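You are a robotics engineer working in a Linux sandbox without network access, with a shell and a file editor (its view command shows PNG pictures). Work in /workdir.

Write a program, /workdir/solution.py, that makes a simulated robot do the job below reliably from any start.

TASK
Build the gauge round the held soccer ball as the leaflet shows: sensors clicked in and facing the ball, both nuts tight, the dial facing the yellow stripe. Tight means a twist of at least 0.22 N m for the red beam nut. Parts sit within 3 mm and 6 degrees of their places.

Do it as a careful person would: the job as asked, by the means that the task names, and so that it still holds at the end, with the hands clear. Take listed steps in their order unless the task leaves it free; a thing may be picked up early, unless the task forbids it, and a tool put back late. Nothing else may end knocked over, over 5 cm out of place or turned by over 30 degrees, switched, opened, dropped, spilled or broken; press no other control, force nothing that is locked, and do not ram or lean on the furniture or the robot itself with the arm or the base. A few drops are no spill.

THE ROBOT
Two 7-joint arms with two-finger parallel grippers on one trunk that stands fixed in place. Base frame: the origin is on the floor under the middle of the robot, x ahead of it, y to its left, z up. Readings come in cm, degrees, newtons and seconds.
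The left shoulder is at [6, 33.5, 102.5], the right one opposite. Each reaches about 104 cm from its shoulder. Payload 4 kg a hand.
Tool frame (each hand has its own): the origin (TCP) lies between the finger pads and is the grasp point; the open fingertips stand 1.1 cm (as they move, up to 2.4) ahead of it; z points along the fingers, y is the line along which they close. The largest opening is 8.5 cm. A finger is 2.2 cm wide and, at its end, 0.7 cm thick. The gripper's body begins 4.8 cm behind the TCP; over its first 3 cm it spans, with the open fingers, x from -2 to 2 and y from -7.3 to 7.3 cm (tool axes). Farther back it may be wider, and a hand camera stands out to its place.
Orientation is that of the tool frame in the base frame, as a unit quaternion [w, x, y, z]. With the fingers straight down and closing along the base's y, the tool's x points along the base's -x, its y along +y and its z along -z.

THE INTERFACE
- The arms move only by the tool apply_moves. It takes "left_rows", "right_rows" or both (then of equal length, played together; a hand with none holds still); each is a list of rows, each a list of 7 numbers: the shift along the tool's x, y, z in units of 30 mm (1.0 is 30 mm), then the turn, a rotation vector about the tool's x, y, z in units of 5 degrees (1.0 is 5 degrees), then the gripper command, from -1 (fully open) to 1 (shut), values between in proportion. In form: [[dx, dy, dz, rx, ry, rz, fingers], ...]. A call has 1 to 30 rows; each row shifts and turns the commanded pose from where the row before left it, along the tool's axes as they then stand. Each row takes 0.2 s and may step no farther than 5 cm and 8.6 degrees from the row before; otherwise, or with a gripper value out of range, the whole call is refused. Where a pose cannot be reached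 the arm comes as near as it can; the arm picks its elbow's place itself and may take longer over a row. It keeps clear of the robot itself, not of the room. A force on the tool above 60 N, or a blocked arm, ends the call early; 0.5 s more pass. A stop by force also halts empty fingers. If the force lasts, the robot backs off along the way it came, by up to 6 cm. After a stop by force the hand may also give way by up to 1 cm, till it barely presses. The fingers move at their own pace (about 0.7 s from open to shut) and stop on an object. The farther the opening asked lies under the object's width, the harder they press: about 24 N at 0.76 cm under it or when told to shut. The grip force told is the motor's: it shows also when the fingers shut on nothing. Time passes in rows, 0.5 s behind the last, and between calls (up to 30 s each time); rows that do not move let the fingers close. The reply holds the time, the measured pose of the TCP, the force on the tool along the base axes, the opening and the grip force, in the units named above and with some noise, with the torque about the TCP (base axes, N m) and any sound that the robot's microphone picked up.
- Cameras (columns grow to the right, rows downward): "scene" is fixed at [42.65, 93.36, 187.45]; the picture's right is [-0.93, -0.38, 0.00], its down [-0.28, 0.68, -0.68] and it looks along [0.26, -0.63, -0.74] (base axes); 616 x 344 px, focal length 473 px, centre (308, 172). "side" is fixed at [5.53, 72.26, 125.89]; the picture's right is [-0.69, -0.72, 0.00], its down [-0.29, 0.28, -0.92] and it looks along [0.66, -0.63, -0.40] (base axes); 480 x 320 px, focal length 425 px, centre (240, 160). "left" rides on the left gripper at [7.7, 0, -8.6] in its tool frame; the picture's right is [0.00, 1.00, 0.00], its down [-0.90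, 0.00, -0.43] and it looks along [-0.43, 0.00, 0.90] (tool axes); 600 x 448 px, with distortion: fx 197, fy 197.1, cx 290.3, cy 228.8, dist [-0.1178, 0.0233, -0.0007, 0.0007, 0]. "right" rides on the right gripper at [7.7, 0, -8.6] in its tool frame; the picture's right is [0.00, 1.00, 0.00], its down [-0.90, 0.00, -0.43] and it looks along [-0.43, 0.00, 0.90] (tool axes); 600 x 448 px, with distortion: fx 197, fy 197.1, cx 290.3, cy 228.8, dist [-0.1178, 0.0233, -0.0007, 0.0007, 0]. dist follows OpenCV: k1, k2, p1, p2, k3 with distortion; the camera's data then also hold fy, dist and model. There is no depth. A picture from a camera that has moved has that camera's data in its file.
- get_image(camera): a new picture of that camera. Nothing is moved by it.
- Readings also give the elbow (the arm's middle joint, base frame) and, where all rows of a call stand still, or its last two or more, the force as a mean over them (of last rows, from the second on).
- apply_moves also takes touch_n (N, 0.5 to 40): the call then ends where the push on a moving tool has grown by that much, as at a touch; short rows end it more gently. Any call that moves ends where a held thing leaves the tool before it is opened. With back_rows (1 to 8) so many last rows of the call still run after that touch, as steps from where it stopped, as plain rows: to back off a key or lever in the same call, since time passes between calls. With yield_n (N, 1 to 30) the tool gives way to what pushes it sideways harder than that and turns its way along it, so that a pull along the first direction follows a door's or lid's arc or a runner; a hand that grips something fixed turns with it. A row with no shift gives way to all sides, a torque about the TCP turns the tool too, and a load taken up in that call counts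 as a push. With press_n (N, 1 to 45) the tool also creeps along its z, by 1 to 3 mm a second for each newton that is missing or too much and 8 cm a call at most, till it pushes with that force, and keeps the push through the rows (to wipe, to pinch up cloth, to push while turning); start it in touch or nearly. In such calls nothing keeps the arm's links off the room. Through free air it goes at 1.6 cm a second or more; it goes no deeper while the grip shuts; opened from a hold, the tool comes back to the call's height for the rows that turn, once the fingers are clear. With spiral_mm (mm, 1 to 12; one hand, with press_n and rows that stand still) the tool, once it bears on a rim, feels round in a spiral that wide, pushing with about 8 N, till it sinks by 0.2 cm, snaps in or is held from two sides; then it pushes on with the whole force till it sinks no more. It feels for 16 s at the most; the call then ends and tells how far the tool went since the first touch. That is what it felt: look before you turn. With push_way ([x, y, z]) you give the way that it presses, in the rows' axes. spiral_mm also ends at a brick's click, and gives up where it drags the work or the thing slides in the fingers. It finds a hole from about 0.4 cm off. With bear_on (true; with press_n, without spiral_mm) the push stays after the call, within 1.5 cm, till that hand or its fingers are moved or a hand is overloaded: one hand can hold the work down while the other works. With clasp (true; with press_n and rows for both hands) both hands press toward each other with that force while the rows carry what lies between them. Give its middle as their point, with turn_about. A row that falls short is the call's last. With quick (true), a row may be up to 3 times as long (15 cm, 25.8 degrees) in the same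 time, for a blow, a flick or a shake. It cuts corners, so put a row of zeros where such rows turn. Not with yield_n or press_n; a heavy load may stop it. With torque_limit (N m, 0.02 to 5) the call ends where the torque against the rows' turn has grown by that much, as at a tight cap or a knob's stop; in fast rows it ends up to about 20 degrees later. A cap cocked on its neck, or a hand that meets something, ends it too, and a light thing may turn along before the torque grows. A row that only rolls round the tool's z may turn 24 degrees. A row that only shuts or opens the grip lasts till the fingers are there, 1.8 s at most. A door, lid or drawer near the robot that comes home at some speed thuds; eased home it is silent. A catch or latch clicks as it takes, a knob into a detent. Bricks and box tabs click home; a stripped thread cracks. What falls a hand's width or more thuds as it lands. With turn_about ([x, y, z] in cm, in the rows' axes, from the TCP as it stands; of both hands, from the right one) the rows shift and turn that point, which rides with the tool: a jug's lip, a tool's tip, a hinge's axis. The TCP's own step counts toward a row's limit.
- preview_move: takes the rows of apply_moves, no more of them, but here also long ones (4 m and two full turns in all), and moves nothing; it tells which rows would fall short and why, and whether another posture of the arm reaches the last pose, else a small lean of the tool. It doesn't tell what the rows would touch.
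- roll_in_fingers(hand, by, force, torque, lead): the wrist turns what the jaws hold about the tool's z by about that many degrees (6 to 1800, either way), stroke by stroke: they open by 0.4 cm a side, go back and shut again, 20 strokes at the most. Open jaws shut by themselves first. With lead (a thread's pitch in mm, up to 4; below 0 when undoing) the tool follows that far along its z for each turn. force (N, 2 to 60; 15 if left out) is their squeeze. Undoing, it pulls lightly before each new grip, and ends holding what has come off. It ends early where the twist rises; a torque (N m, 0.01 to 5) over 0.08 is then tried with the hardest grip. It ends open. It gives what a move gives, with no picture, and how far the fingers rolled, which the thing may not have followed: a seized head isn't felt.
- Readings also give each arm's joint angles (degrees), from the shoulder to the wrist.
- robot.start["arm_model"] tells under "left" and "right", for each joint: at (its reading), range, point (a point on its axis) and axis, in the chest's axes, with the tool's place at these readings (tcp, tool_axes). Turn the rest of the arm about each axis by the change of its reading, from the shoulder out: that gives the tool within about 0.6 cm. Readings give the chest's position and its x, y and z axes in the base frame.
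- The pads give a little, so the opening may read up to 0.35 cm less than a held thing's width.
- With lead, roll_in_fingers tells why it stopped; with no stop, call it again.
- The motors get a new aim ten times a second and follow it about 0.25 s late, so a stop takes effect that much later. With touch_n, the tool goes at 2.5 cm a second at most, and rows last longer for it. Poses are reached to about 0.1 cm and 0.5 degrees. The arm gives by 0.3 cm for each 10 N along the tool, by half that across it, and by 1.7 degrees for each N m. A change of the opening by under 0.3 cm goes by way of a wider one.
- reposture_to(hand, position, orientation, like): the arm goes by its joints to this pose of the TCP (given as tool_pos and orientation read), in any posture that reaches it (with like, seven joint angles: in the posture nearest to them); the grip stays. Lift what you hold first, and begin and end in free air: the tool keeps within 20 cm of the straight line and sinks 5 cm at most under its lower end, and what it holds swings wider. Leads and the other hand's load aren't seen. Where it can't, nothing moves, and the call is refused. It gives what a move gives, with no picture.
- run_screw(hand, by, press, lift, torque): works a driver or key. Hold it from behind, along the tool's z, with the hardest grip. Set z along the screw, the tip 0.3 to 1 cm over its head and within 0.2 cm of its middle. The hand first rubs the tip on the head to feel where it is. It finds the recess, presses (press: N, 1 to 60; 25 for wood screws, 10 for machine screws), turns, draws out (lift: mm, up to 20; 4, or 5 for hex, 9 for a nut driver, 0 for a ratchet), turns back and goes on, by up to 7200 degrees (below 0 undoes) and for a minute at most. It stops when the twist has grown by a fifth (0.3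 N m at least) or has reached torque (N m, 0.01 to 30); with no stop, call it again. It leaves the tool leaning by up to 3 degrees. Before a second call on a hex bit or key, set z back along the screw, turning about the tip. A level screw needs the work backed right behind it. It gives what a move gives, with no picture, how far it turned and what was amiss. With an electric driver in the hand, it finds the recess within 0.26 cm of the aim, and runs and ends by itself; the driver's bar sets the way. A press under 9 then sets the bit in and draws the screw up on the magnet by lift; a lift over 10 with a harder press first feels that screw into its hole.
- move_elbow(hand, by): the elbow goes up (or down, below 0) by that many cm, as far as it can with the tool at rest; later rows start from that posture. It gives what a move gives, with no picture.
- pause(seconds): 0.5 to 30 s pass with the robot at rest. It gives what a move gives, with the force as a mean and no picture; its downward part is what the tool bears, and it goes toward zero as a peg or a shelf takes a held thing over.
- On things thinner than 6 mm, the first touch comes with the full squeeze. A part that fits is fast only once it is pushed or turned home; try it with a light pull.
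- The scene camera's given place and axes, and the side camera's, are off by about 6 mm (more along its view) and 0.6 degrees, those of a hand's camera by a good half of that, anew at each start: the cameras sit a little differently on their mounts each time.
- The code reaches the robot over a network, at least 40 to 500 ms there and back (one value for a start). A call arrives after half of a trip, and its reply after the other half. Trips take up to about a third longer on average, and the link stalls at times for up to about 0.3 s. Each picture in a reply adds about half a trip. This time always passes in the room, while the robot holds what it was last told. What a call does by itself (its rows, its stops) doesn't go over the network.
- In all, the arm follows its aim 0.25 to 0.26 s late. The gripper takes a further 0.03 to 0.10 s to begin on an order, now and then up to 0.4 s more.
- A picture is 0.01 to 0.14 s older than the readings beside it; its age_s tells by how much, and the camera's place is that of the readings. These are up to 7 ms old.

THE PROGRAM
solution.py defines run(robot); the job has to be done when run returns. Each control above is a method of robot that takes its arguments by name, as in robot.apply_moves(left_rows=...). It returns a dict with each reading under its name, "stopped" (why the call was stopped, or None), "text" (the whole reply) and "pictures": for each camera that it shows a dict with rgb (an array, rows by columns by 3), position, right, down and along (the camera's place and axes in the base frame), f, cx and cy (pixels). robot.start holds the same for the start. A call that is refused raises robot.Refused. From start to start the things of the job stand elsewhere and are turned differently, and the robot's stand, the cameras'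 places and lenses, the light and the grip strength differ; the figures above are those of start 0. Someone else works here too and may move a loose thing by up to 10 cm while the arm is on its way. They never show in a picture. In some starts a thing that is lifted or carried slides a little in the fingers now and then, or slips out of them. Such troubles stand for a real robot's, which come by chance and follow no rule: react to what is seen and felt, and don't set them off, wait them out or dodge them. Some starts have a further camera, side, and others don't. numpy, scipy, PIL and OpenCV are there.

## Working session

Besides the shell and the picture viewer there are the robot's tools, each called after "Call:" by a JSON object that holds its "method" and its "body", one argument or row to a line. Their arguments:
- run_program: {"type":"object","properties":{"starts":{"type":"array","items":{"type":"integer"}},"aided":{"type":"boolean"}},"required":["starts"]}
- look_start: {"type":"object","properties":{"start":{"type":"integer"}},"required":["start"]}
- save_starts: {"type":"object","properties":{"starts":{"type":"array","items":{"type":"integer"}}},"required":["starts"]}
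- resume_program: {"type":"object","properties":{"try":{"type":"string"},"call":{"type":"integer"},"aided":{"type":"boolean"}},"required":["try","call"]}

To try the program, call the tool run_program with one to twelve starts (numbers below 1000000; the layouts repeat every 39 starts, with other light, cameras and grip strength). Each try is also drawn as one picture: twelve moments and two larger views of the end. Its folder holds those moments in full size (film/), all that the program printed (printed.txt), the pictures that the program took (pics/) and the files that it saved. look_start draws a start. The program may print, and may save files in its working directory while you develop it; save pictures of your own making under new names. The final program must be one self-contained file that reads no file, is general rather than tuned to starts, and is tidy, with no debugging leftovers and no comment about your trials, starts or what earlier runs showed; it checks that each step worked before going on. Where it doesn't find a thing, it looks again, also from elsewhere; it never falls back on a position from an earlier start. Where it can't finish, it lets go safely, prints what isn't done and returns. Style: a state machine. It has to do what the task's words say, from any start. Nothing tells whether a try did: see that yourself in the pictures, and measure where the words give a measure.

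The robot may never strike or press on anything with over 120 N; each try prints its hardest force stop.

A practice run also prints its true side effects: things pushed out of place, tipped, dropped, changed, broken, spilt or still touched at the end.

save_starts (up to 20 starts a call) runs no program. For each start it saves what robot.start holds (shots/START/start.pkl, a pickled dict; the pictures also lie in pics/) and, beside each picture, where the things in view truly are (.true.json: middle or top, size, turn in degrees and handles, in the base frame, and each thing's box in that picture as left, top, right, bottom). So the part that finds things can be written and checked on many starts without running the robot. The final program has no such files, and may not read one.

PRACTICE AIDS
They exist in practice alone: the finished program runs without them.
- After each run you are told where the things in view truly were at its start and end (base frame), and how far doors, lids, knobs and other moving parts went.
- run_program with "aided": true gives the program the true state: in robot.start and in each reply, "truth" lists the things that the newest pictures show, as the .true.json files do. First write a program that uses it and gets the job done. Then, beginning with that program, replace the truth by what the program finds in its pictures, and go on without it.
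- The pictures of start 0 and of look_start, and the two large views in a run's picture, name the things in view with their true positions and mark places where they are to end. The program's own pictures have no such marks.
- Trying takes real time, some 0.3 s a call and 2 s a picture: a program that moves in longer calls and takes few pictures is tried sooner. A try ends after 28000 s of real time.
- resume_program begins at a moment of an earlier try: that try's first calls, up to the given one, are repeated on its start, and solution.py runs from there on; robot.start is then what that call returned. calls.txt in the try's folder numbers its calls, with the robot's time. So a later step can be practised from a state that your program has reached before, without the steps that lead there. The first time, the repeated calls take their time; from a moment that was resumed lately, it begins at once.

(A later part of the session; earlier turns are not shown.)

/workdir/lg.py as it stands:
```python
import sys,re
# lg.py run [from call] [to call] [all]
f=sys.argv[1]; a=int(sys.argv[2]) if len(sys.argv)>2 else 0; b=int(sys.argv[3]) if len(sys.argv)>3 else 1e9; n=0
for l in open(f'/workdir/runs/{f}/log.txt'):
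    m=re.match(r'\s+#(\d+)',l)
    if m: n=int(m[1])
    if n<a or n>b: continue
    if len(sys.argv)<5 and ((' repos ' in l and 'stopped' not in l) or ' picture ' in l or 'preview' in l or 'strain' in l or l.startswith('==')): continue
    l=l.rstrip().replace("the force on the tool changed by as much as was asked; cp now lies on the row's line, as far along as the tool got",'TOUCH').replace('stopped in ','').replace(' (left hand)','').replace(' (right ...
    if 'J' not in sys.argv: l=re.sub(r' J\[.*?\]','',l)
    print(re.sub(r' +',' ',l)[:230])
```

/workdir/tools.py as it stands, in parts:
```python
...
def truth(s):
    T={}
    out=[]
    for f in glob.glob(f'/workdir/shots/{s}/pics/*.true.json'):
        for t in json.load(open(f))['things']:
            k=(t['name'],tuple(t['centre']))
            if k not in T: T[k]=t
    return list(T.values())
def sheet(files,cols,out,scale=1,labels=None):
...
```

View /workdir/runs/017_start7/film.png

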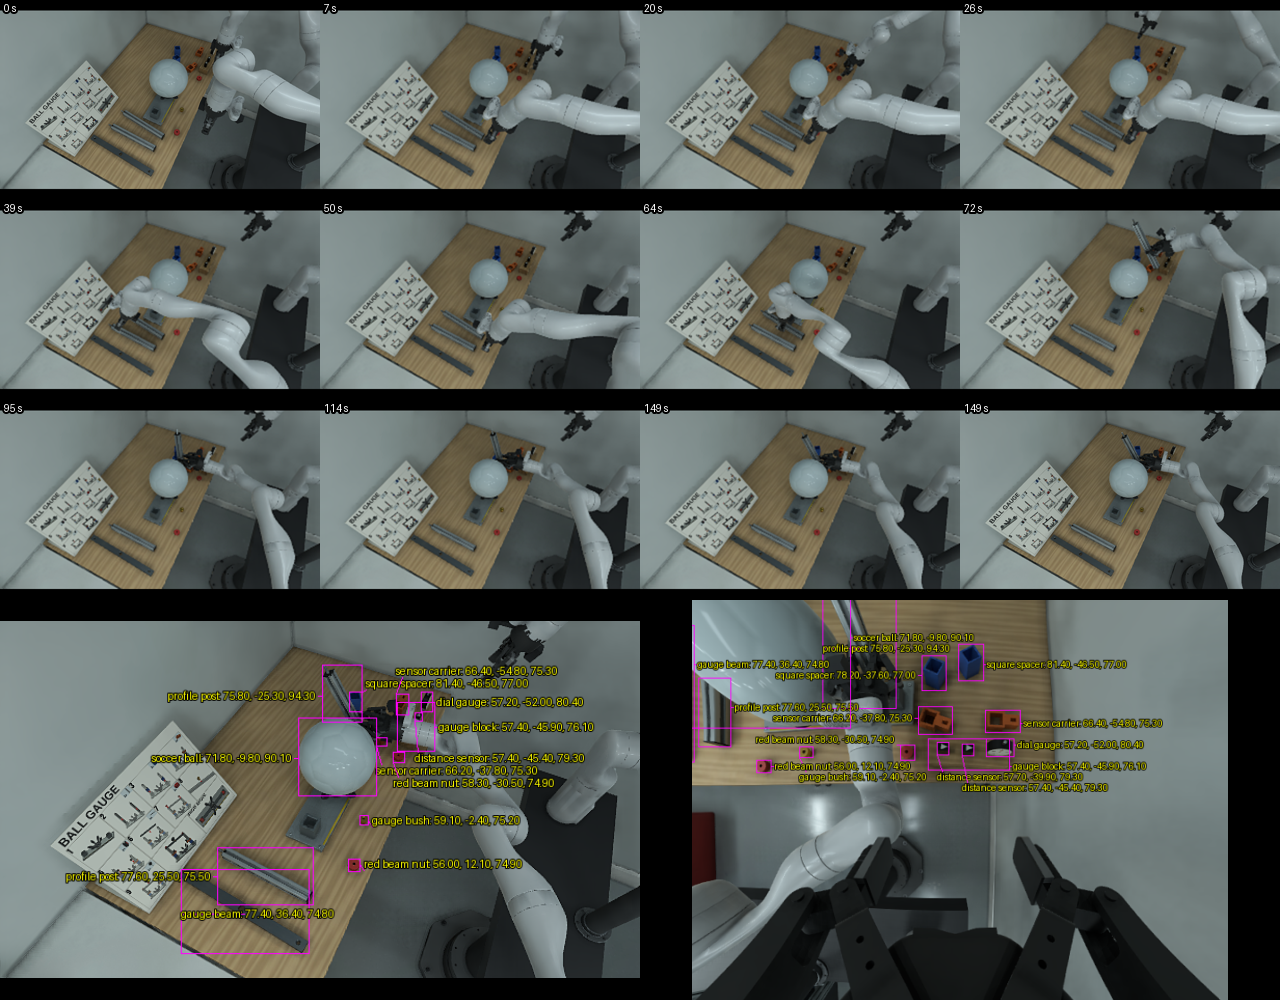

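```bash
cd /workdir; for s in 4 5 6 9; do echo "--- $s"; python3 lg.py 017_start$s 0 75 | grep -E "calib|match (hold|betw)|height|plan|spiral|SETB" | sed -E 's/^calib.*\] ([0-9.]+ \[7)/calib \1/' | cut -c1-200; done; python3 -c "
import tools
for s in (0,4,7): print([ (t['name'],t['centre']) for t in tools.truth(s) if 'ball' in t['name'] or 'base' in t['name']])"; tail -5 runs/017_start6/log.txt | cut -c1-300; grep mem runs/017_start6/log.txt | tail -1
```

```text
--- 4
calib 0.88 [71.68 -9.86 75.21][0. 0. 0.]
plan True 0 left 4.44 0.11 p[72.5 17.3 76.9] yaw-22 pitch0 camup 4.80 -> p[ 70.3 -27.4 89.2] yaw0 pitch90 camup 4.80
 match between [-0.01 0.03 -0.01][-0. 0. -0.1] sup 0.59 n 158 sc 0.80 ERR [-0.35 -0.11 -0.02] tilt 90/90
 match hold [0. 0. 0.18][-0. 0.3 -0.2] sup 0.99 n 75 sc 0.34 ERR [ 0.03 -0.08 -0.42] tilt 0/1 prior [-0.14 -0.08 -0.43]
height 1.36
 #48 t79.1 l apply3 {press_n: 12 spiral_mm: 5} p[ 70.36 -27.38 88.95] F[0.81 0.67 2.85] T[-0.04 0.0 0.02] w3.02/20.7 row 3: it sank and bears again or is held from two sides the left tool went since t
height -0.31
height -0.30
plan True 0 left 3.47 0.30 p[70.9 25.6 76.9] yaw-123 pitch0 camdown 4.80 -> p[70.3 7.6 87.2] yaw0 pitch90 camup 4.80
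 match between [ 0. -0.01 -0.01][-0. -0. -0.1] sup 0.76 n 188 sc 0.80 ERR [-0.32 -0.12 -0.01] tilt 90/90
 match hold [-0.01 -0. 0.5 ][-0. -1.1 -0.1] sup 0.99 n 74 sc 0.38 ERR [ 0.02 -0.06 -0.07] tilt 1/1 prior [-0.55 -0.07 -0.04]
height 4.94
 #66 t136.9 l apply3 {press_n: 12 spiral_mm: 5} p[70.11 8.02 91.67] F[0.5 0.21 5.38] T[-0.05 0.05 -0.02] w2.99/20.5 the left tool went since the first touch: [0.1 0.44 -0.21]
height 4.74
height 4.66
 #68 t155.4 l apply3 {press_n: 12 spiral_mm: 5} p[70.14 7.37 91.47] F[0.35 -1.96 5.38] T[0.08 -0.24 0.03] w2.99/21.2 the left tool went since the first touch: [0.04 -0.59 -0.12]
height 4.56
height 4.56
 #70 t173.8 l apply3 {press_n: 12 spiral_mm: 5} p[70.61 7.8 91.22] F[1.21 1.49 5.32] T[0.05 0.06 0.01] w2.99/21.4 the left tool went since the first touch: [0.41 0.4 -0.22]
height 4.32
height 4.28
 #72 t192.2 l apply3 {press_n: 12 spiral_mm: 5} p[71.18 8.07 90.98] F[1.06 -1.05 5.42] T[-0.36 0.24 0.01] w2.99/21.3 the left tool went since the first touch: [0.53 0.28 -0.21]
height 4.06
SETBACK it does not go into its place
--- 5
calib [-0.19 -0.7 0.14 -0. -0. -0.26 0.13 0.01 -0.24 -0.19 -0.56 0.02 -0.18 0.01 0.23 -0.38 0.91 0.73] [0.02 0.02 0.03 0.02 0.02 0.03 0.01 0.02 0.03 0.03 0.04 0.04 0.01 0.02 0.03 0.03 0.03 0.03] 0.66 
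plan True 0 left 4.83 0.08 p[69.5 19.5 76.9] yaw-24 pitch0 camup 4.00 -> p[ 70.6 -27.6 89.3] yaw-0 pitch90 camup 4.80
 match between [ 0.01 -0.01 -0. ][0. 0. 0.] sup 0.60 n 154 sc 0.76 ERR [ 0.3 -0.35 0.03] tilt 90/90
 match hold [ 0.38 0.07 -0.37][ 0.1 -10.4 0.8] sup 0.45 n 31 sc 0.30 ERR [-0.24 -0.24 0.42] tilt 0/11 prior [-0.09 -0.15 0.28]
height 5.10
 #48 t90.3 l apply3 {press_n: 12 spiral_mm: 5} p[ 71.29 -27.01 93. ] F[-0.17 0.12 4.82] T[-0.07 -0.07 0.11] w3.02/22.3 row 3: it sank and bears again or is held from two sides the left tool went since
height 3.70
height 3.68
 #50 t97.0 l apply3 {press_n: 12 spiral_mm: 5} p[ 70.82 -27.31 92.2 ] F[-1.55 0.7 4.77] T[0.04 -0.09 0.0] w3.02/21.9 row 3: it sank and bears again or is held from two sides the left tool went since t
height 2.93
height 2.81
 #52 t105.2 l apply3 {press_n: 12 spiral_mm: 5} p[ 70.54 -27.34 89.32] F[-1.35 -0.45 4.1] T[-0.07 0.07 -0.03] w3.02/21.4 row 3: it sank and bears again or is held from two sides the left tool went sin
height 0.05
height 0.03
plan True 0 left 4.11 0.31 p[69.8 24.9 77.9] yaw-27 pitch0 camup 4.00 -> p[69.6 7.4 87.3] yaw-0 pitch90 camup 4.80
 match between [ 0. -0.04 0. ][-0. 0. 0.2] sup 0.74 n 192 sc 0.74 ERR [ 0.27 -0.41 -0.01] tilt 90/90
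 match hold [ 0.52 0.07 -0.74][-0.2 -3.3 1.3] sup 0.67 n 53 sc 0.29 ERR [-0.65 -0.33 0.66] tilt 0/3 prior [-0.1 -0.17 0.28]
height 1.05
 #70 t152.5 l apply3 {press_n: 12 spiral_mm: 5} p[69.44 7.71 87.18] F[-2.76 0.13 3.15] T[-0.03 0.05 0.02] w3.03/21.6 row 3: it sank and bears again or is held from two sides the left tool went since t
height 0.14
height 0.16
 File "solution.py" line 1769 in plan
--- 6
calib 0.88 [71.81 -9.88 75.21][ 0. 0. -0
plan True 0 left 4.76 0.11 p[68.2 24.4 76.9] yaw-22 pitch0 camup 4.80 -> p[ 70.4 -27.4 89.2] yaw-0 pitch90 camup 4.80
 match between [-0. 0.05 -0.01][-0. -0. -0.1] sup 0.61 n 166 sc 0.76 ERR [-0.13 -0.18 0.02] tilt 90/90
 match hold [ 0. -0. 0.22][ 0. 0.3 -0.2] sup 1.00 n 79 sc 0.36 ERR [ 0.24 -0.13 -0.1 ] tilt 0/0 prior [ 0.02 -0.13 -0.11]
height 4.64
 #50 t98.4 l apply3 {press_n: 12 spiral_mm: 5} p[ 69.96 -27.35 89.22] F[0.95 2.12 0.77] T[0.08 0.02 0.04] w3.02/34.7 row 3: it sank and bears again or is held from two sides the left tool went since t
height -0.13
height -0.14
plan True 0 left 3.18 0.31 p[79.2 16.7 77.2] yaw2 pitch10 camup 4.80 -> p[70.1 7.6 88.9] yaw-0 pitch100 camup 4.80
 match between [ 0.01 -0. -0.01][ 0. 0. -0.] sup 0.68 n 183 sc 0.80 ERR [-0.06 -0.18 -0.05] tilt 90/90
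 match hold [-0.03 -0.01 0.2 ][-0. 0.7 0.2] sup 0.99 n 76 sc 0.42 ERR [ 0.2 -0.17 -0.04] tilt 0/0 prior [ 0.02 -0.18 -0.06]
height -0.06
plan True 0 left 8.24 1.15 p[74.2 31.3 76.5] yaw1 pitch50 camup 4.80 -> p[ 71.8 -6.9 105.7] yaw-90 pitch50 camup 4.80
--- 9
calib 0.66 [71.95 -9.84 75.32][ 0. 0. -0.1]
plan True 0 left 4.74 0.44 p[77.1 17.4 77.2] yaw1 pitch10 camup 4.80 -> p[ 70.2 -27.3 89. ] yaw-0 pitch100 camup 4.80
 match between [ 0. 0.01 -0. ][-0. 0. -0.] sup 0.60 n 156 sc 0.76 ERR [ 0.05 0.14 -0.01] tilt 90/90
 match hold [-0.12 -0.07 0.69][ 0. -4.2 -1. ] sup 0.31 n 29 sc 0.32 ERR [ 0.79 -0.15 -0.07] tilt 0/4 prior [-0.03 -0.23 0.05]
height -0.06
plan True 0 left 3.54 0.31 p[66.1 24. 76.9] yaw-120 pitch0 camdown 4.80 -> p[70.6 7.7 87.3] yaw-0 pitch90 camup 4.80
 match between [-0. 0. -0.][-0. 0. 0.] sup 0.48 n 110 sc 0.68 ERR [ 0.48 0.18 -0.02] tilt 90/90
 match hold [ 0. 0. -0.23][-0. -0.6 -0.1] sup 0.40 n 27 sc 0.20 ERR [-0.2 -0.19 0.5 ] tilt 0/1 prior [-0. -0.19 0.51]
height 0.39
SETBACK no way to take it to its place
[('soccer ball', [71.8, -9.8, 90.1])]
[('soccer ball', [71.8, -9.8, 90.1])]
[('soccer ball', [71.8, -9.8, 90.1])]
  #327 picture right
  match between [-0.01  0.01  0.  ][ 0.   0.  -0.5] sup 0.88 n 126 sc 0.60 ERR [-0.02 -0.08  0.  ] tilt 0/0
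  #328 t840.7 r apply1  p[ 53.85 -10.    77.88] F[0.57, 0.04, 1.76] T[-0.03, -0.06, 0.03] w0.01/25.1 J[62, 74, 3, 95, -100, -78, 12]  
SETBACK the fingers did not close on it
== bush/recover n 328 cpu 62 mem 328
== bush/recover n 328 cpu 62 mem 328
```

```bash
cd /workdir; python3 lg.py 017_start6 64 150 | cut -c1-200
```

```text
 #64 t136.4 l apply27 p[70. 7.67 96.93] F[-1.2 0.7 -2.9] T[-0.02 0.05 0.02] w2.98/34.9
 match hold [-0.03 -0.01 0.2 ][-0. 0.7 0.2] sup 0.99 n 76 sc 0.42 ERR [ 0.2 -0.17 -0.04] tilt 0/0 prior [ 0.02 -0.18 -0.06]
 #66 t138.1 l apply1 p[69.88 7.67 97.03] F[-0.1 -0.3 -2.9] T[0.0 0.05 -0.03] w2.98/34.9
 #67 t142.7 l apply11 {touch_n: 5} p[70. 7.6 88.9] F[2.2 1.2 -1.2] T[0.07 -0.14 -0.01] w2.98/35.0 row 11: TOUCH
height -0.06
 #68 t143.9 l apply1 p[69.89 7.57 88.91] F[0.52 0.17 -0.21] T[-0.01 0.01 0.04] w4.8/0.1
 #69 t145.6 l apply4 p[62.01 7.49 87.68] F[0.5 0.7 0.5] T[0.03 -0.01 -0.02] w4.8/0.0
 match inspect [ 0.06 -0. -0.22][ 0. 0.1 -0.2] sup 0.95 n 140 sc 0.34 ERR [ 0.07 -0.09 -0.21] tilt 0/0
plan True 0 left 8.24 1.15 p[74.2 31.3 76.5] yaw1 pitch50 camup 4.80 -> p[ 71.8 -6.9 105.7] yaw-90 pitch50 camup 4.80
 #71 t148.6 l apply1 p[62.02 7.47 87.69] F[0.15 0.12 0.23] T[0.02 0.04 0.0] w4.8/0.1
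 #73 t152.2 l apply3 p[62.25 7.55 95.64] F[0.1 -0.2 -0.6] T[0.01 -0.01 0.01] w4.8/0.1
 #75 t166.9 l apply17 p[68.06 30.98 81.45] F[0.2 0.4 -0.2] T[0.02 0.02 0.02] w4.8/0.1
 posture off [ -1. 17. -5. 114. 103. 5. -105.] [ -25. 56. -41. 118. 148. 46. -131.]
 match approach [-0.05 -0.1 0. ][ 0. -0. 0.1] sup 0.95 n 190 sc 0.69 ERR [-0.05 -0.1 0. ] tilt 0/0
 #77 t172.0 l apply6 {touch_n: 6} p[74.16 31.55 76.76] F[0.4 -0.4 0.3] T[0.0 0.03 0.01] w4.8/0.1
 match between [-0.01 -0.02 0.01][ 0. -0. 0.] sup 0.95 n 351 sc 0.72 ERR [-0.07 -0.12 0.02] tilt 0/0
 #79 t174.2 l apply1 p[74.15 31.45 76.81] F[-0.62 -0.68 1.08] T[0.05 0.01 -0.01] w3.0/35.2
 #80 t181.8 l apply29 p[ 71.7 -6.58 109.9 ] F[1.1 0.5 -5.0] T[0.15 0.01 0.01] w3.0/35.0
 match hold [ 0.11 -0.02 -0.05][-0.2 -0.2 0.3] sup 0.94 n 137 sc 0.47 ERR [0. 0.03 0.22] tilt 0/0 prior [-0. 0.06 0.11]
 #82 t183.6 l apply1 p[ 71.85 -6.85 110.02] F[-0.5 0.4 -4.0] T[0.19 0.02 0.0] w3.0/34.2
 #83 t186.6 l apply6 {touch_n: 5} p[ 71.83 -6.93 105.82] F[-0.8 1.4 0.6] T[0.17 0.08 0.0] w3.0/34.6
height -0.01
 #84 t189.4 l apply1 p[ 71.85 -6.92 105.7 ] F[-0.18 -0.12 0.02] T[0.0 -0.01 -0.03] w4.75/0.0
 #85 t191.3 l apply5 p[ 71.8 -1.04 110.71] F[0.4 -0.4 -0.2] T[-0.02 0.01 0.0] w4.75/0.2
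 match inspect [0.01 0.07 0.01][0.5 0. 0.1] sup 0.91 n 175 sc 0.50 ERR [0.02 0.08 0.22] tilt 0/0
plan True 0 right 6.00 0.14 p[ 57.4 -31.1 77.2] yaw105 pitch20 camup 5.20 -> p[ 71.7 -27.5 108. ] yaw45 pitch20 camup 5.20
 #88 t214.2 l apply16 p[ 42.08 38.02 108.1 ] F[-0.4 -0.3 -0.2] T[0.0 -0.02 0.03] w4.75/0.1
 #89 t215.7 r apply1 p[ 42.05 -41.93 108.07] F[-0.16 -0.11 0.02] T[-0.02 -0.04 0.02] w5.24/0.1
 #91 t224.2 r apply10 p[ 57.95 -33.44 84.73] F[-0.1 1.1 -0.2] T[0.0 0.02 0.0] w5.24/0.0
 match approach [ 0. -0.05 -0. ][0. 0. 0.] sup 1.00 n 40 sc 0.71 ERR [ 0. -0.05 -0. ] tilt 0/0
 #93 t229.3 r apply5 {touch_n: 6} p[ 57.28 -31.43 77.12] F[-0.1 -0.3 0.5] T[0.04 -0.03 -0.01] w5.21/0.0
 match between [ 0.03 -0.06 0. ][-0. -0. 4.9] sup 0.97 n 89 sc 0.77 ERR [ 0.03 -0.11 0. ] tilt 0/0
 #95 t231.7 r apply1 p[ 57.27 -31.4 77.14] F[0.07 0.11 0.1] T[0.01 0.03 0.02] w3.39/34.5
 #96 t236.8 r apply21 p[ 71.46 -27.69 110.46] F[-0.5 -0.3 -1.1] T[0.0 0.02 0.0] w3.39/35.1
 match hold [0.1 0. 0.12][-0. -1. -0.] sup 0.96 n 44 sc 0.61 ERR [ 0.01 -0.15 0. ] tilt 0/1 prior [-0.06 -0.21 0.09]
 #98 t238.7 r apply2 p[ 71.31 -27.93 110.46] F[-0.3 0.5 -0.8] T[0.0 -0.02 0.0] w3.39/34.2
 #99 t241.1 r apply4 {touch_n: 5} p[ 71.32 -27.69 108.47] F[1.6 -0.4 0.3] T[0.04 -0.02 -0.01] w3.39/35.0 row 4: TOUCH
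height 0.46
 #100 t246.3 r apply21 {press_n: 5} p[ 71.61 -26.78 108.46] F[-0.9 0.0 4.2] T[0.0 0.04 0.02] w3.39/35.0
height 0.46 twist 0.03
 nuts [([71.9 -27.3 106.2] 115.0 0)]
 #102 t248.4 r apply1 p[ 71.6 -26.77 108.45] F[0.23 -0.07 0.07] T[0.0 0.0 -0.03] w5.19/0.0
 #103 t252.3 r apply15 p[ 71.62 -27.56 107.95] F[0.5 -0.4 -0.4] T[-0.02 0.02 0.01] w5.19/0.0
 nuts [([71.8 -27.3 106.2] 115.0 0)]
 #105 t254.1 r apply1 p[ 71.61 -27.59 107.95] F[-0.13 -0.12 0.29] T[-0.06 0.0 -0.01] w3.3/16.4
 #106 t257.8 r apply14 {torque_limit: 0.15} p[ 71.67 -27.24 107.93] F[-0.9 0.9 -1.0] T[0.09 0.0 0.02] w3.3/16.4
stroke 0 104.60 twist 0.02
 #107 t259.0 r apply1 p[ 71.69 -27.23 107.95] F[-0.23 0.01 0.31] T[0.03 0.02 0.02] w5.15/0.0
 #108 t262.9 r apply15 p[ 71.59 -27.6 107.93] F[0.5 0.2 -0.7] T[0.01 0.0 -0.06] w5.15/0.1
 #109 t264.8 r apply1 p[ 71.57 -27.59 108.01] F[-0.27 0.1 0.09] T[-0.01 -0.03 -0.02] w3.4/19.4
 #110 t268.5 r apply14 {torque_limit: 0.15} p[ 71.72 -27.2 107.99] F[-1.2 1.2 0.1] T[0.1 0.02 0.03] w3.4/20.2
stroke 1 104.88 twist 0.03
 #111 t269.7 r apply1 p[ 71.73 -27.22 108. ] F[-0.18 0.27 -0.22] T[0.01 0.01 0.0] w5.2/0.1
 #112 t273.5 r apply15 p[ 71.53 -27.59 107.9 ] F[-0.2 -0.4 0.5] T[-0.03 -0.01 0.0] w5.2/0.2
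 #113 t275.3 r apply1 p[ 71.53 -27.62 107.93] F[0.16 -0.3 0.05] T[0.0 -0.01 0.0] w3.31/16.5
 #114 t278.9 r apply14 {torque_limit: 0.15} p[ 71.66 -27.22 107.9 ] F[0.5 1.1 -0.6] T[0.15 -0.06 -0.01] w3.31/16.5
stroke 2 104.78 twist -0.01
 #115 t280.2 r apply1 p[ 71.58 -27.21 107.9 ] F[-0.03 0.01 -0.44] T[-0.04 0.0 0.0] w5.25/0.0
 #116 t284.2 r apply15 p[ 71.5 -27.64 107.97] F[-0.6 0.1 0.2] T[-0.02 -0.02 0.02] w5.25/0.0
 nuts [([71.8 -27.4 106.1] 163.0 0)]
 #118 t286.8 r apply1 p[ 71.51 -27.62 107.99] F[0.09 0.11 0.18] T[0.02 0.01 0.02] w3.37/19.9
 #119 t290.4 r apply14 {torque_limit: 0.15} p[ 71.61 -27.24 107.98] F[0.1 1.0 0.7] T[0.1 -0.09 0.02] w3.37/20.1
stroke 3 104.79 twist 0.02
 #120 t291.7 r apply1 p[ 71.59 -27.29 107.98] F[-0.01 0.28 -0.38] T[-0.01 0.03 -0.01] w5.18/0.1
 #121 t295.5 r apply15 p[ 71.49 -27.57 108.09] F[0.9 -0.2 -0.2] T[0.0 0.02 -0.02] w5.18/0.0
 #122 t297.4 r apply1 p[ 71.48 -27.58 108.08] F[0.01 0.02 0.14] T[0.02 0.02 -0.05] w3.25/13.1
 #123 t301.1 r apply14 {torque_limit: 0.15} p[ 71.55 -27.23 108.05] F[0.7 1.2 1.5] T[0.14 -0.11 0.02] w3.25/13.4
stroke 4 104.87 twist 0.02
 #124 t302.4 r apply1 p[ 71.44 -27.31 107.91] F[0.02 0.44 0.21] T[0.0 0.03 0.0] w5.23/0.1
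 #125 t306.2 r apply15 p[ 71.49 -27.66 107.92] F[-0.1 -0.3 0.2] T[0.05 0.03 0.02] w5.23/0.1
 #126 t308.2 r apply1 p[ 71.5 -27.64 107.97] F[0.01 -0.1 0.27] T[-0.02 0.0 0.01] w3.39/20.1
 #127 t311.8 r apply14 {torque_limit: 0.15} p[ 71.55 -27.19 107.96] F[-0.2 2.1 0.0] T[0.1 -0.13 -0.03] w3.39/20.0
stroke 5 105.12 twist -0.04
 #128 t313.0 r apply1 p[ 71.42 -27.24 108.06] F[0.22 0.32 -0.99] T[-0.02 -0.02 0.03] w5.22/0.1
 #129 t316.8 r apply15 p[ 71.47 -27.63 107.93] F[-0.3 0.0 -0.8] T[0.0 0.0 -0.02] w5.22/0.0
 nuts [([71.8 -27.4 106.0] -151.0 0)]
 #131 t319.2 r apply1 p[ 71.47 -27.63 108. ] F[0.03 -0.06 0.1] T[0.03 0.04 0.01] w3.28/13.9
 #132 t322.8 r apply14 {torque_limit: 0.15} p[ 71.46 -27.18 108. ] F[1.1 2.0 0.1] T[0.14 -0.2 0.04] w3.28/14.0
stroke 6 105.07 twist 0.03
 #133 t324.0 r apply1 p[ 71.39 -27.26 108.01] F[0.15 0.56 -0.21] T[-0.03 -0.01 -0.05] w5.23/0.0
 #134 t327.8 r apply15 p[ 71.36 -27.68 108.04] F[0.5 0.3 -0.6] T[0.01 -0.02 -0.01] w5.23/0.0
 #135 t329.8 r apply1 p[ 71.39 -27.69 108.03] F[0.25 -0.2 0.05] T[-0.02 0.01 0.02] w3.43/20.1
 #136 t333.4 r apply14 {torque_limit: 0.15} p[ 71.41 -27.09 108.02] F[0.8 2.0 -0.2] T[0.15 -0.15 0.05] w3.43/19.6
stroke 7 105.07 twist 0.04
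 #137 t334.6 r apply1 p[ 71.39 -27.21 107.96] F[0.05 0.94 -0.32] T[-0.02 -0.01 0.01] w5.2/0.0
 #138 t338.6 r apply15 p[ 71.3 -27.59 108.06] F[0.1 0.2 -0.2] T[0.02 0.02 0.02] w5.2/0.1
 #139 t340.3 r apply1 p[ 71.36 -27.6 108.04] F[0.23 -0.43 0.26] T[-0.06 0.04 -0.02] w3.28/13.7
 #140 t343.9 r apply14 {torque_limit: 0.15} p[ 71.36 -27.09 108.02] F[-0.2 2.2 1.3] T[0.16 -0.16 0.03] w3.28/13.2
stroke 8 105.27 twist 0.02
 #141 t345.2 r apply1 p[ 71.32 -27.26 107.93] F[-0.12 0.63 0.26] T[0.0 0.03 0.0] w5.2/0.2
 #142 t349.0 r apply15 p[ 71.27 -27.56 108.06] F[-0.4 0.1 0.0] T[-0.02 -0.01 0.05] w5.2/0.2
 nuts [([71.8 -27.3 105.9] -105.0 0)]
 #144 t351.4 r apply1 p[ 71.24 -27.6 108.04] F[0.33 -0.74 0.02] T[0.01 0.0 0.0] w3.4/19.7
 #145 t355.1 r apply14 {torque_limit: 0.15} p[ 71.31 -27.08 108.01] F[2.2 3.7 0.4] T[0.07 -0.04 0.07] w3.4/19.7
stroke 9 105.56 twist 0.04
 #146 t356.3 r apply1 p[ 71.21 -27.24 107.95] F[0.45 0.83 -0.03] T[0.0 -0.02 -0.01] w5.2/0.0
 #147 t360.2 r apply15 p[ 71.19 -27.54 108.04] F[0.9 -0.3 -0.7] T[-0.03 0.04 0.02] w5.2/0.1
 #148 t361.9 r apply1 p[ 71.15 -27.59 108.07] F[0.35 -1.12 0.29] T[-0.03 -0.02 0.02] w3.28/13.2
 #149 t365.5 r apply14 {torque_limit: 0.15} p[ 71.25 -27.02 108.04] F[1.6 2.3 1.0] T[0.12 -0.17 0.04] w3.28/14.0
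stroke 10 105.11 twist 0.02
 #150 t366.7 r apply1 p[ 71.21 -27.19 107.94] F[0.01 0.77 0.39] T[0.01 0.0 -0.03] w5.21/0.1
```

```bash
cd /workdir; python3 lg.py 017_start6 150 | grep -vE "apply1 p|apply15 p" | cut -c1-170 | awk '/apply14/ && !/row/ {next} {print}'
```

```text
stroke 11 105.33 twist -0.01
 nuts [([71.8 -27.3 105.8] -59.0 0)]
stroke 12 105.26 twist 0.04
stroke 13 105.39 twist 0.03
stroke 14 105.67 twist 0.06
 nuts [([71.8 -27.3 105.7] -14.0 0)]
stroke 15 105.70 twist 0.02
stroke 16 105.84 twist 0.07
stroke 17 105.99 twist 0.04
 nuts [([71.8 -27.3 105.6] 31.0 0)]
stroke 18 105.75 twist 0.02
 #188 t469.1 r apply14 {torque_limit: 0.15} p[ 70.81 -26.85 108.07] F[0.8 1.5 0.6] T[-0.01 0.02 -0.07] w3.35/19.5 row 11: the torque grew by the amount asked
stroke 19 76.90 twist -0.09
 nuts [([71.8 -27.3 105.5] -145.0 0)]
 #193 t481.9 r apply20 {torque_limit: 0.38} p[ 71.56 -27.48 108.37] F[-1.1 1.0 -0.2] T[0.04 -0.03 -0.02] w3.32/34.9 row 11: the torque grew by the amount asked
tighten 14.39 twist -0.02
 #194 t483.4 r apply3 p[ 71.55 -27.48 108.37] F[-0.16 0.77 0.07] T[-0.02 -0.03 -0.01] w3.32/34.7
 #198 t491.2 r apply4 p[ 69.66 -29.47 115.73] F[0.5 0.2 -0.9] T[-0.01 0.03 0.0] w5.24/0.0
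 match inspect [ 0.03 0. -0.11][ 0. -0. 0.] sup 1.00 n 40 sc 0.68 ERR [ 0.04 -0.08 0.1 ] tilt 0/0
plan True 0 left 5.95 0.27 p[60.4 13.4 77.2] yaw23 pitch30 camup 5.20 -> p[ 71.5 7.4 108. ] yaw30 pitch30 camup 5.20
 #201 t501.8 r apply9 p[ 41.85 -41.82 108.03] F[-0.7 0.1 0.4] T[-0.01 -0.03 -0.01] w5.24/0.1
 #204 t515.2 l apply12 p[56.51 11.78 84.04] F[-0.6 -0.5 -0.2] T[-0.01 -0.04 0.03] w5.15/0.1
 match approach [ 0.1 -0.07 -0. ][ 0. -0. 3.8] sup 1.00 n 52 sc 0.78 ERR [ 0.1 -0.07 -0. ] tilt 0/0
 #206 t520.2 l apply5 {touch_n: 6} p[60.27 13.2 77.1 ] F[0.3 0.0 0.4] T[0.0 0.01 0.02] w5.15/0.3
 match between [-0.02 -0. 0. ][ 0. -0. 6.6] sup 0.90 n 94 sc 0.83 ERR [ 0.07 -0.06 -0. ] tilt 0/0
 #209 t527.1 l apply19 p[ 71.34 7.41 110.6 ] F[0.1 -0.6 0.7] T[-0.01 -0.02 0.01] w3.28/35.0
 match hold [-0.02 -0.01 0. ][ 0. -0.4 0. ] sup 0.96 n 44 sc 0.71 ERR [ 0.13 -0.1 0.08] tilt 0/1 prior [ 0.16 -0.09 0.1 ]
 #211 t529.0 l apply2 p[ 71.29 7.31 110.57] F[0.1 0.6 -0.6] T[0.04 0.05 -0.03] w3.28/34.8
 #212 t531.2 l apply4 {touch_n: 5} p[ 71.34 7.48 108.46] F[0.1 0.2 -0.3] T[0.0 -0.02 0.03] w3.28/35.0 row 4: TOUCH
height 0.54
 #213 t536.3 l apply21 {press_n: 5} p[ 71.78 8.09 108.43] F[-0.9 2.3 4.0] T[-0.06 0.06 0.0] w3.28/34.7
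height 0.51 twist 0.00
 nuts [([71.9 7.5 106.2] 173.0 0) ([71.8 -27.3 105.5] -160.0 0)]
 nuts [([71.8 7.5 106.2] 173.0 0) ([71.8 -27.3 105.5] -160.0 0)]
stroke 0 104.99 twist -0.05
stroke 1 105.00 twist 0.03
stroke 2 105.07 twist -0.01
 nuts [([71.8 7.7 106.1] -142.0 0) ([71.8 -27.3 105.5] -160.0 0)]
stroke 3 104.85 twist 0.02
stroke 4 104.94 twist 0.00
stroke 5 105.31 twist 0.02
 nuts [([71.8 7.6 106.0] -92.0 0) ([71.8 -27.3 105.5] -160.0 0)]
stroke 6 105.16 twist 0.02
stroke 7 105.44 twist 0.03
stroke 8 105.37 twist 0.00
 nuts [([71.8 7.6 105.9] -44.0 0) ([71.8 -27.3 105.5] -160.0 0)]
stroke 9 105.44 twist 0.04
stroke 10 105.48 twist -0.02
stroke 11 105.52 twist 0.03
 nuts [([71.8 7.6 105.8] 1.0 0) ([71.8 -27.3 105.5] -160.0 0)]
stroke 12 105.30 twist 0.02
stroke 13 105.49 twist -0.02
stroke 14 105.03 twist -0.03
 nuts [([71.8 7.7 105.7] 49.0 0) ([71.8 -27.3 105.5] -160.0 0)]
stroke 15 105.45 twist 0.00
stroke 16 105.45 twist -0.04
stroke 17 105.15 twist 0.01
 nuts [([71.8 7.7 105.6] 96.0 0) ([71.8 -27.3 105.5] -160.0 0)]
 #297 t752.5 l apply14 {torque_limit: 0.15} p[ 70.98 9.08 108.13] F[2.2 -1.1 0.7] T[-0.07 0.07 0.0] w3.28/16.1 row 14: the torque grew by the amount asked
stroke 18 101.16 twist -0.02
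 nuts [([71.8 7.7 105.5] 3.0 0) ([71.8 -27.3 105.5] -160.0 0)]
 #302 t765.6 l apply20 {torque_limit: 0.38} p[ 71.31 7.58 108.26] F[-0.6 0.0 -1.9] T[0.01 0.0 -0.01] w3.4/34.6
tighten 29.82 twist -0.01
 #303 t770.5 l apply20 {torque_limit: 0.38} p[ 71.34 7.84 108.28] F[-0.6 0.7 -0.8] T[0.03 0.0 0.04] w3.4/34.6
tighten 60.04 twist 0.04
 #304 t776.5 l apply20 {torque_limit: 0.38} p[ 71.52 8.01 108.31] F[-0.3 2.5 -1.2] T[0.14 -0.03 0.18] w3.34/34.0
tighten 89.89 twist 0.17
 #308 t786.5 l apply14 {torque_limit: 0.15} p[ 71.35 7.53 108.25] F[-0.6 -0.8 0.5] T[-0.08 0.0 -0.18] w3.26/15.2 row 4: the torque grew by the amount asked
stroke 19 13.67 twist -0.18
 nuts [([71.7 7.6 105.5] -90.0 0) ([71.7 -27.3 105.5] -160.0 0)]
 #313 t800.6 l apply20 {torque_limit: 0.38} p[ 71.38 7.55 108.26] F[0.7 1.8 -0.9] T[0.08 -0.05 -0.19] w3.28/35.0 row 18: the torque grew by the amount asked
tighten 23.73 twist -0.20
 #314 t802.0 l apply3 p[ 71.37 7.55 108.26] F[-0.4 0.43 -0.03] T[0.0 -0.04 -0.06] w3.28/34.6
 #318 t809.8 l apply4 p[ 68.07 5.44 115.07] F[0.3 0.3 -0.3] T[0.03 -0.01 0.03] w5.23/0.1
 match inspect [ 0.12 -0.06 -0.11][-0.9 0.2 -0.9] sup 0.83 n 40 sc 0.79 ERR [ 0.13 -0.05 0.1 ] tilt 0/1
plan True 0 right 5.55 0.00 p[53.8 -9.7 77.5] yaw-40 pitch80 camup 4.40 -> p[ 70.7 -8.7 106.9] yaw-45 pitch80 camup 4.40
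 #321 t818.4 l apply12 p[ 41.78 37.72 108.06] F[0.3 -0.1 -0.1] T[-0.03 -0.01 0.01] w5.23/0.0
 match approach [-0.01 -0.09 0. ][0. 0. 1.3] sup 0.92 n 69 sc 0.62 ERR [-0.01 -0.09 0. ] tilt 0/0
 #326 t838.3 r apply5 {touch_n: 6} p[ 53.8 -10.06 77.77] F[0.7 0.5 -0.5] T[0.01 0.03 0.0] w4.44/0.0
 match between [-0.01 0.01 0. ][ 0. 0. -0.5] sup 0.88 n 126 sc 0.60 ERR [-0.02 -0.08 0. ] tilt 0/0
SETBACK the fingers did not close on it
```

```bash
cd /workdir; grep -h "^calib" runs/017_start*/log.txt | cut -c1-400; grep -h "torque grew" runs/017_start6/log.txt | head -2 | cut -c1-400; ls runs/017_start5/p00[0-3]*.png; cat > t20.py <<'EOF'
from dev import *
import sys
ims=[];labs=[]
for run in ('017_start5','017_start9','017_start6'):
    fs=sorted(glob.glob(f'runs/{run}/p00*.png'))
    for f in [fs[3],fs[7],fs[8]]: ims.append(f); labs.append(f[5:])
sheet(ims,3,'o.png',scale=0.85,labels=labs)
EOF
python3 t20.py
```

```text
calib [ 0.19  0.01  0.01  0.01  0.    0.02  0.2   0.1   0.18  0.25 -0.   -0.4   0.33 -0.1  -0.54 -0.06 -0.03  0.35] [0.01 0.01 0.02 0.02 0.02 0.03 0.01 0.01 0.02 0.02 0.02 0.03 0.01 0.01 0.01 0.02 0.02 0.02] 0.88 [71.68 -9.86 75.21][0. 0. 0.]
calib [-0.19 -0.7   0.14 -0.   -0.   -0.26  0.13  0.01 -0.24 -0.19 -0.56  0.02 -0.18  0.01  0.23 -0.38  0.91  0.73] [0.02 0.02 0.03 0.02 0.02 0.03 0.01 0.02 0.03 0.03 0.04 0.04 0.01 0.02 0.03 0.03 0.03 0.03] 0.66 [ 71.98 -10.06  75.34][-0.  -0.  -0.1]
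calib [ 0.17 -0.15  0.01  0.    0.   -0.18 -0.17 -0.08 -0.11 -0.34  0.09 -0.22 -0.13 -0.04  0.07  0.01  0.26  0.19] [0.01 0.01 0.02 0.02 0.02 0.03 0.01 0.01 0.02 0.03 0.03 0.03 0.01 0.01 0.01 0.03 0.03 0.02] 0.88 [71.81 -9.88 75.21][ 0.  0. -0.]
calib [-0.15 -0.01  0.05 -0.01 -0.    0.19  0.07  0.23 -0.35  0.01  0.44  0.04 -0.13 -0.1   0.09  0.02  0.22  0.02] [0.01 0.01 0.02 0.02 0.02 0.03 0.01 0.01 0.02 0.03 0.03 0.03 0.01 0.01 0.01 0.02 0.02 0.03] 0.83 [71.7  -9.77 75.25][-0. -0.  0.]
calib [-0.14  0.11 -0.02 -0.    0.    0.4  -0.05 -0.08  0.21 -0.31  0.14 -0.15 -0.36  0.05 -0.44 -0.22  0.74 -0.43] [0.01 0.01 0.02 0.02 0.02 0.03 0.01 0.01 0.02 0.03 0.03 0.03 0.01 0.01 0.01 0.02 0.03 0.03] 0.85 [71.71 -9.8  75.18][-0.   0.   0.1]
calib [ 0.16 -0.26  0.12  0.    0.   -0.69  0.2   0.34 -0.19  0.24  0.45 -0.34 -0.08 -0.37  0.25 -0.31  0.6   0.4 ] [0.02 0.01 0.03 0.02 0.02 0.03 0.01 0.02 0.03 0.04 0.04 0.03 0.01 0.02 0.03 0.03 0.04 0.03] 0.66 [71.95 -9.84 75.32][ 0.   0.  -0.1]
  #188 t469.1 r apply14 {'torque_limit': 0.15} p[ 70.81 -26.85 108.07] F[0.8, 1.5, 0.6] T[-0.01, 0.02, -0.07] w3.35/19.5 J[26, 39, 33, 51, -9, 78, -33] stopped in row 11 (right hand): the torque grew by the amount asked; cp is now the measured one 
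  #193 t481.9 r apply20 {'torque_limit': 0.38} p[ 71.56 -27.48 108.37] F[-1.1, 1.0, -0.2] T[0.04, -0.03, -0.02] w3.32/34.9 J[4, 36, 9, 52, -17, 75, 35] stopped in row 11 (right hand): the torque grew by the amount asked; cp is now the measured one 
runs/017_start5/p0003.png
runs/017_start5/p0006.png
runs/017_start5/p0009.png
runs/017_start5/p0012.png
runs/017_start5/p0015.png
runs/017_start5/p0018.png
runs/017_start5/p0021.png
runs/017_start5/p0026.png
runs/017_start5/p0029.png
runs/017_start5/p0032.png
runs/017_start5/p0035.png
runs/017_start5/p0039.png
```

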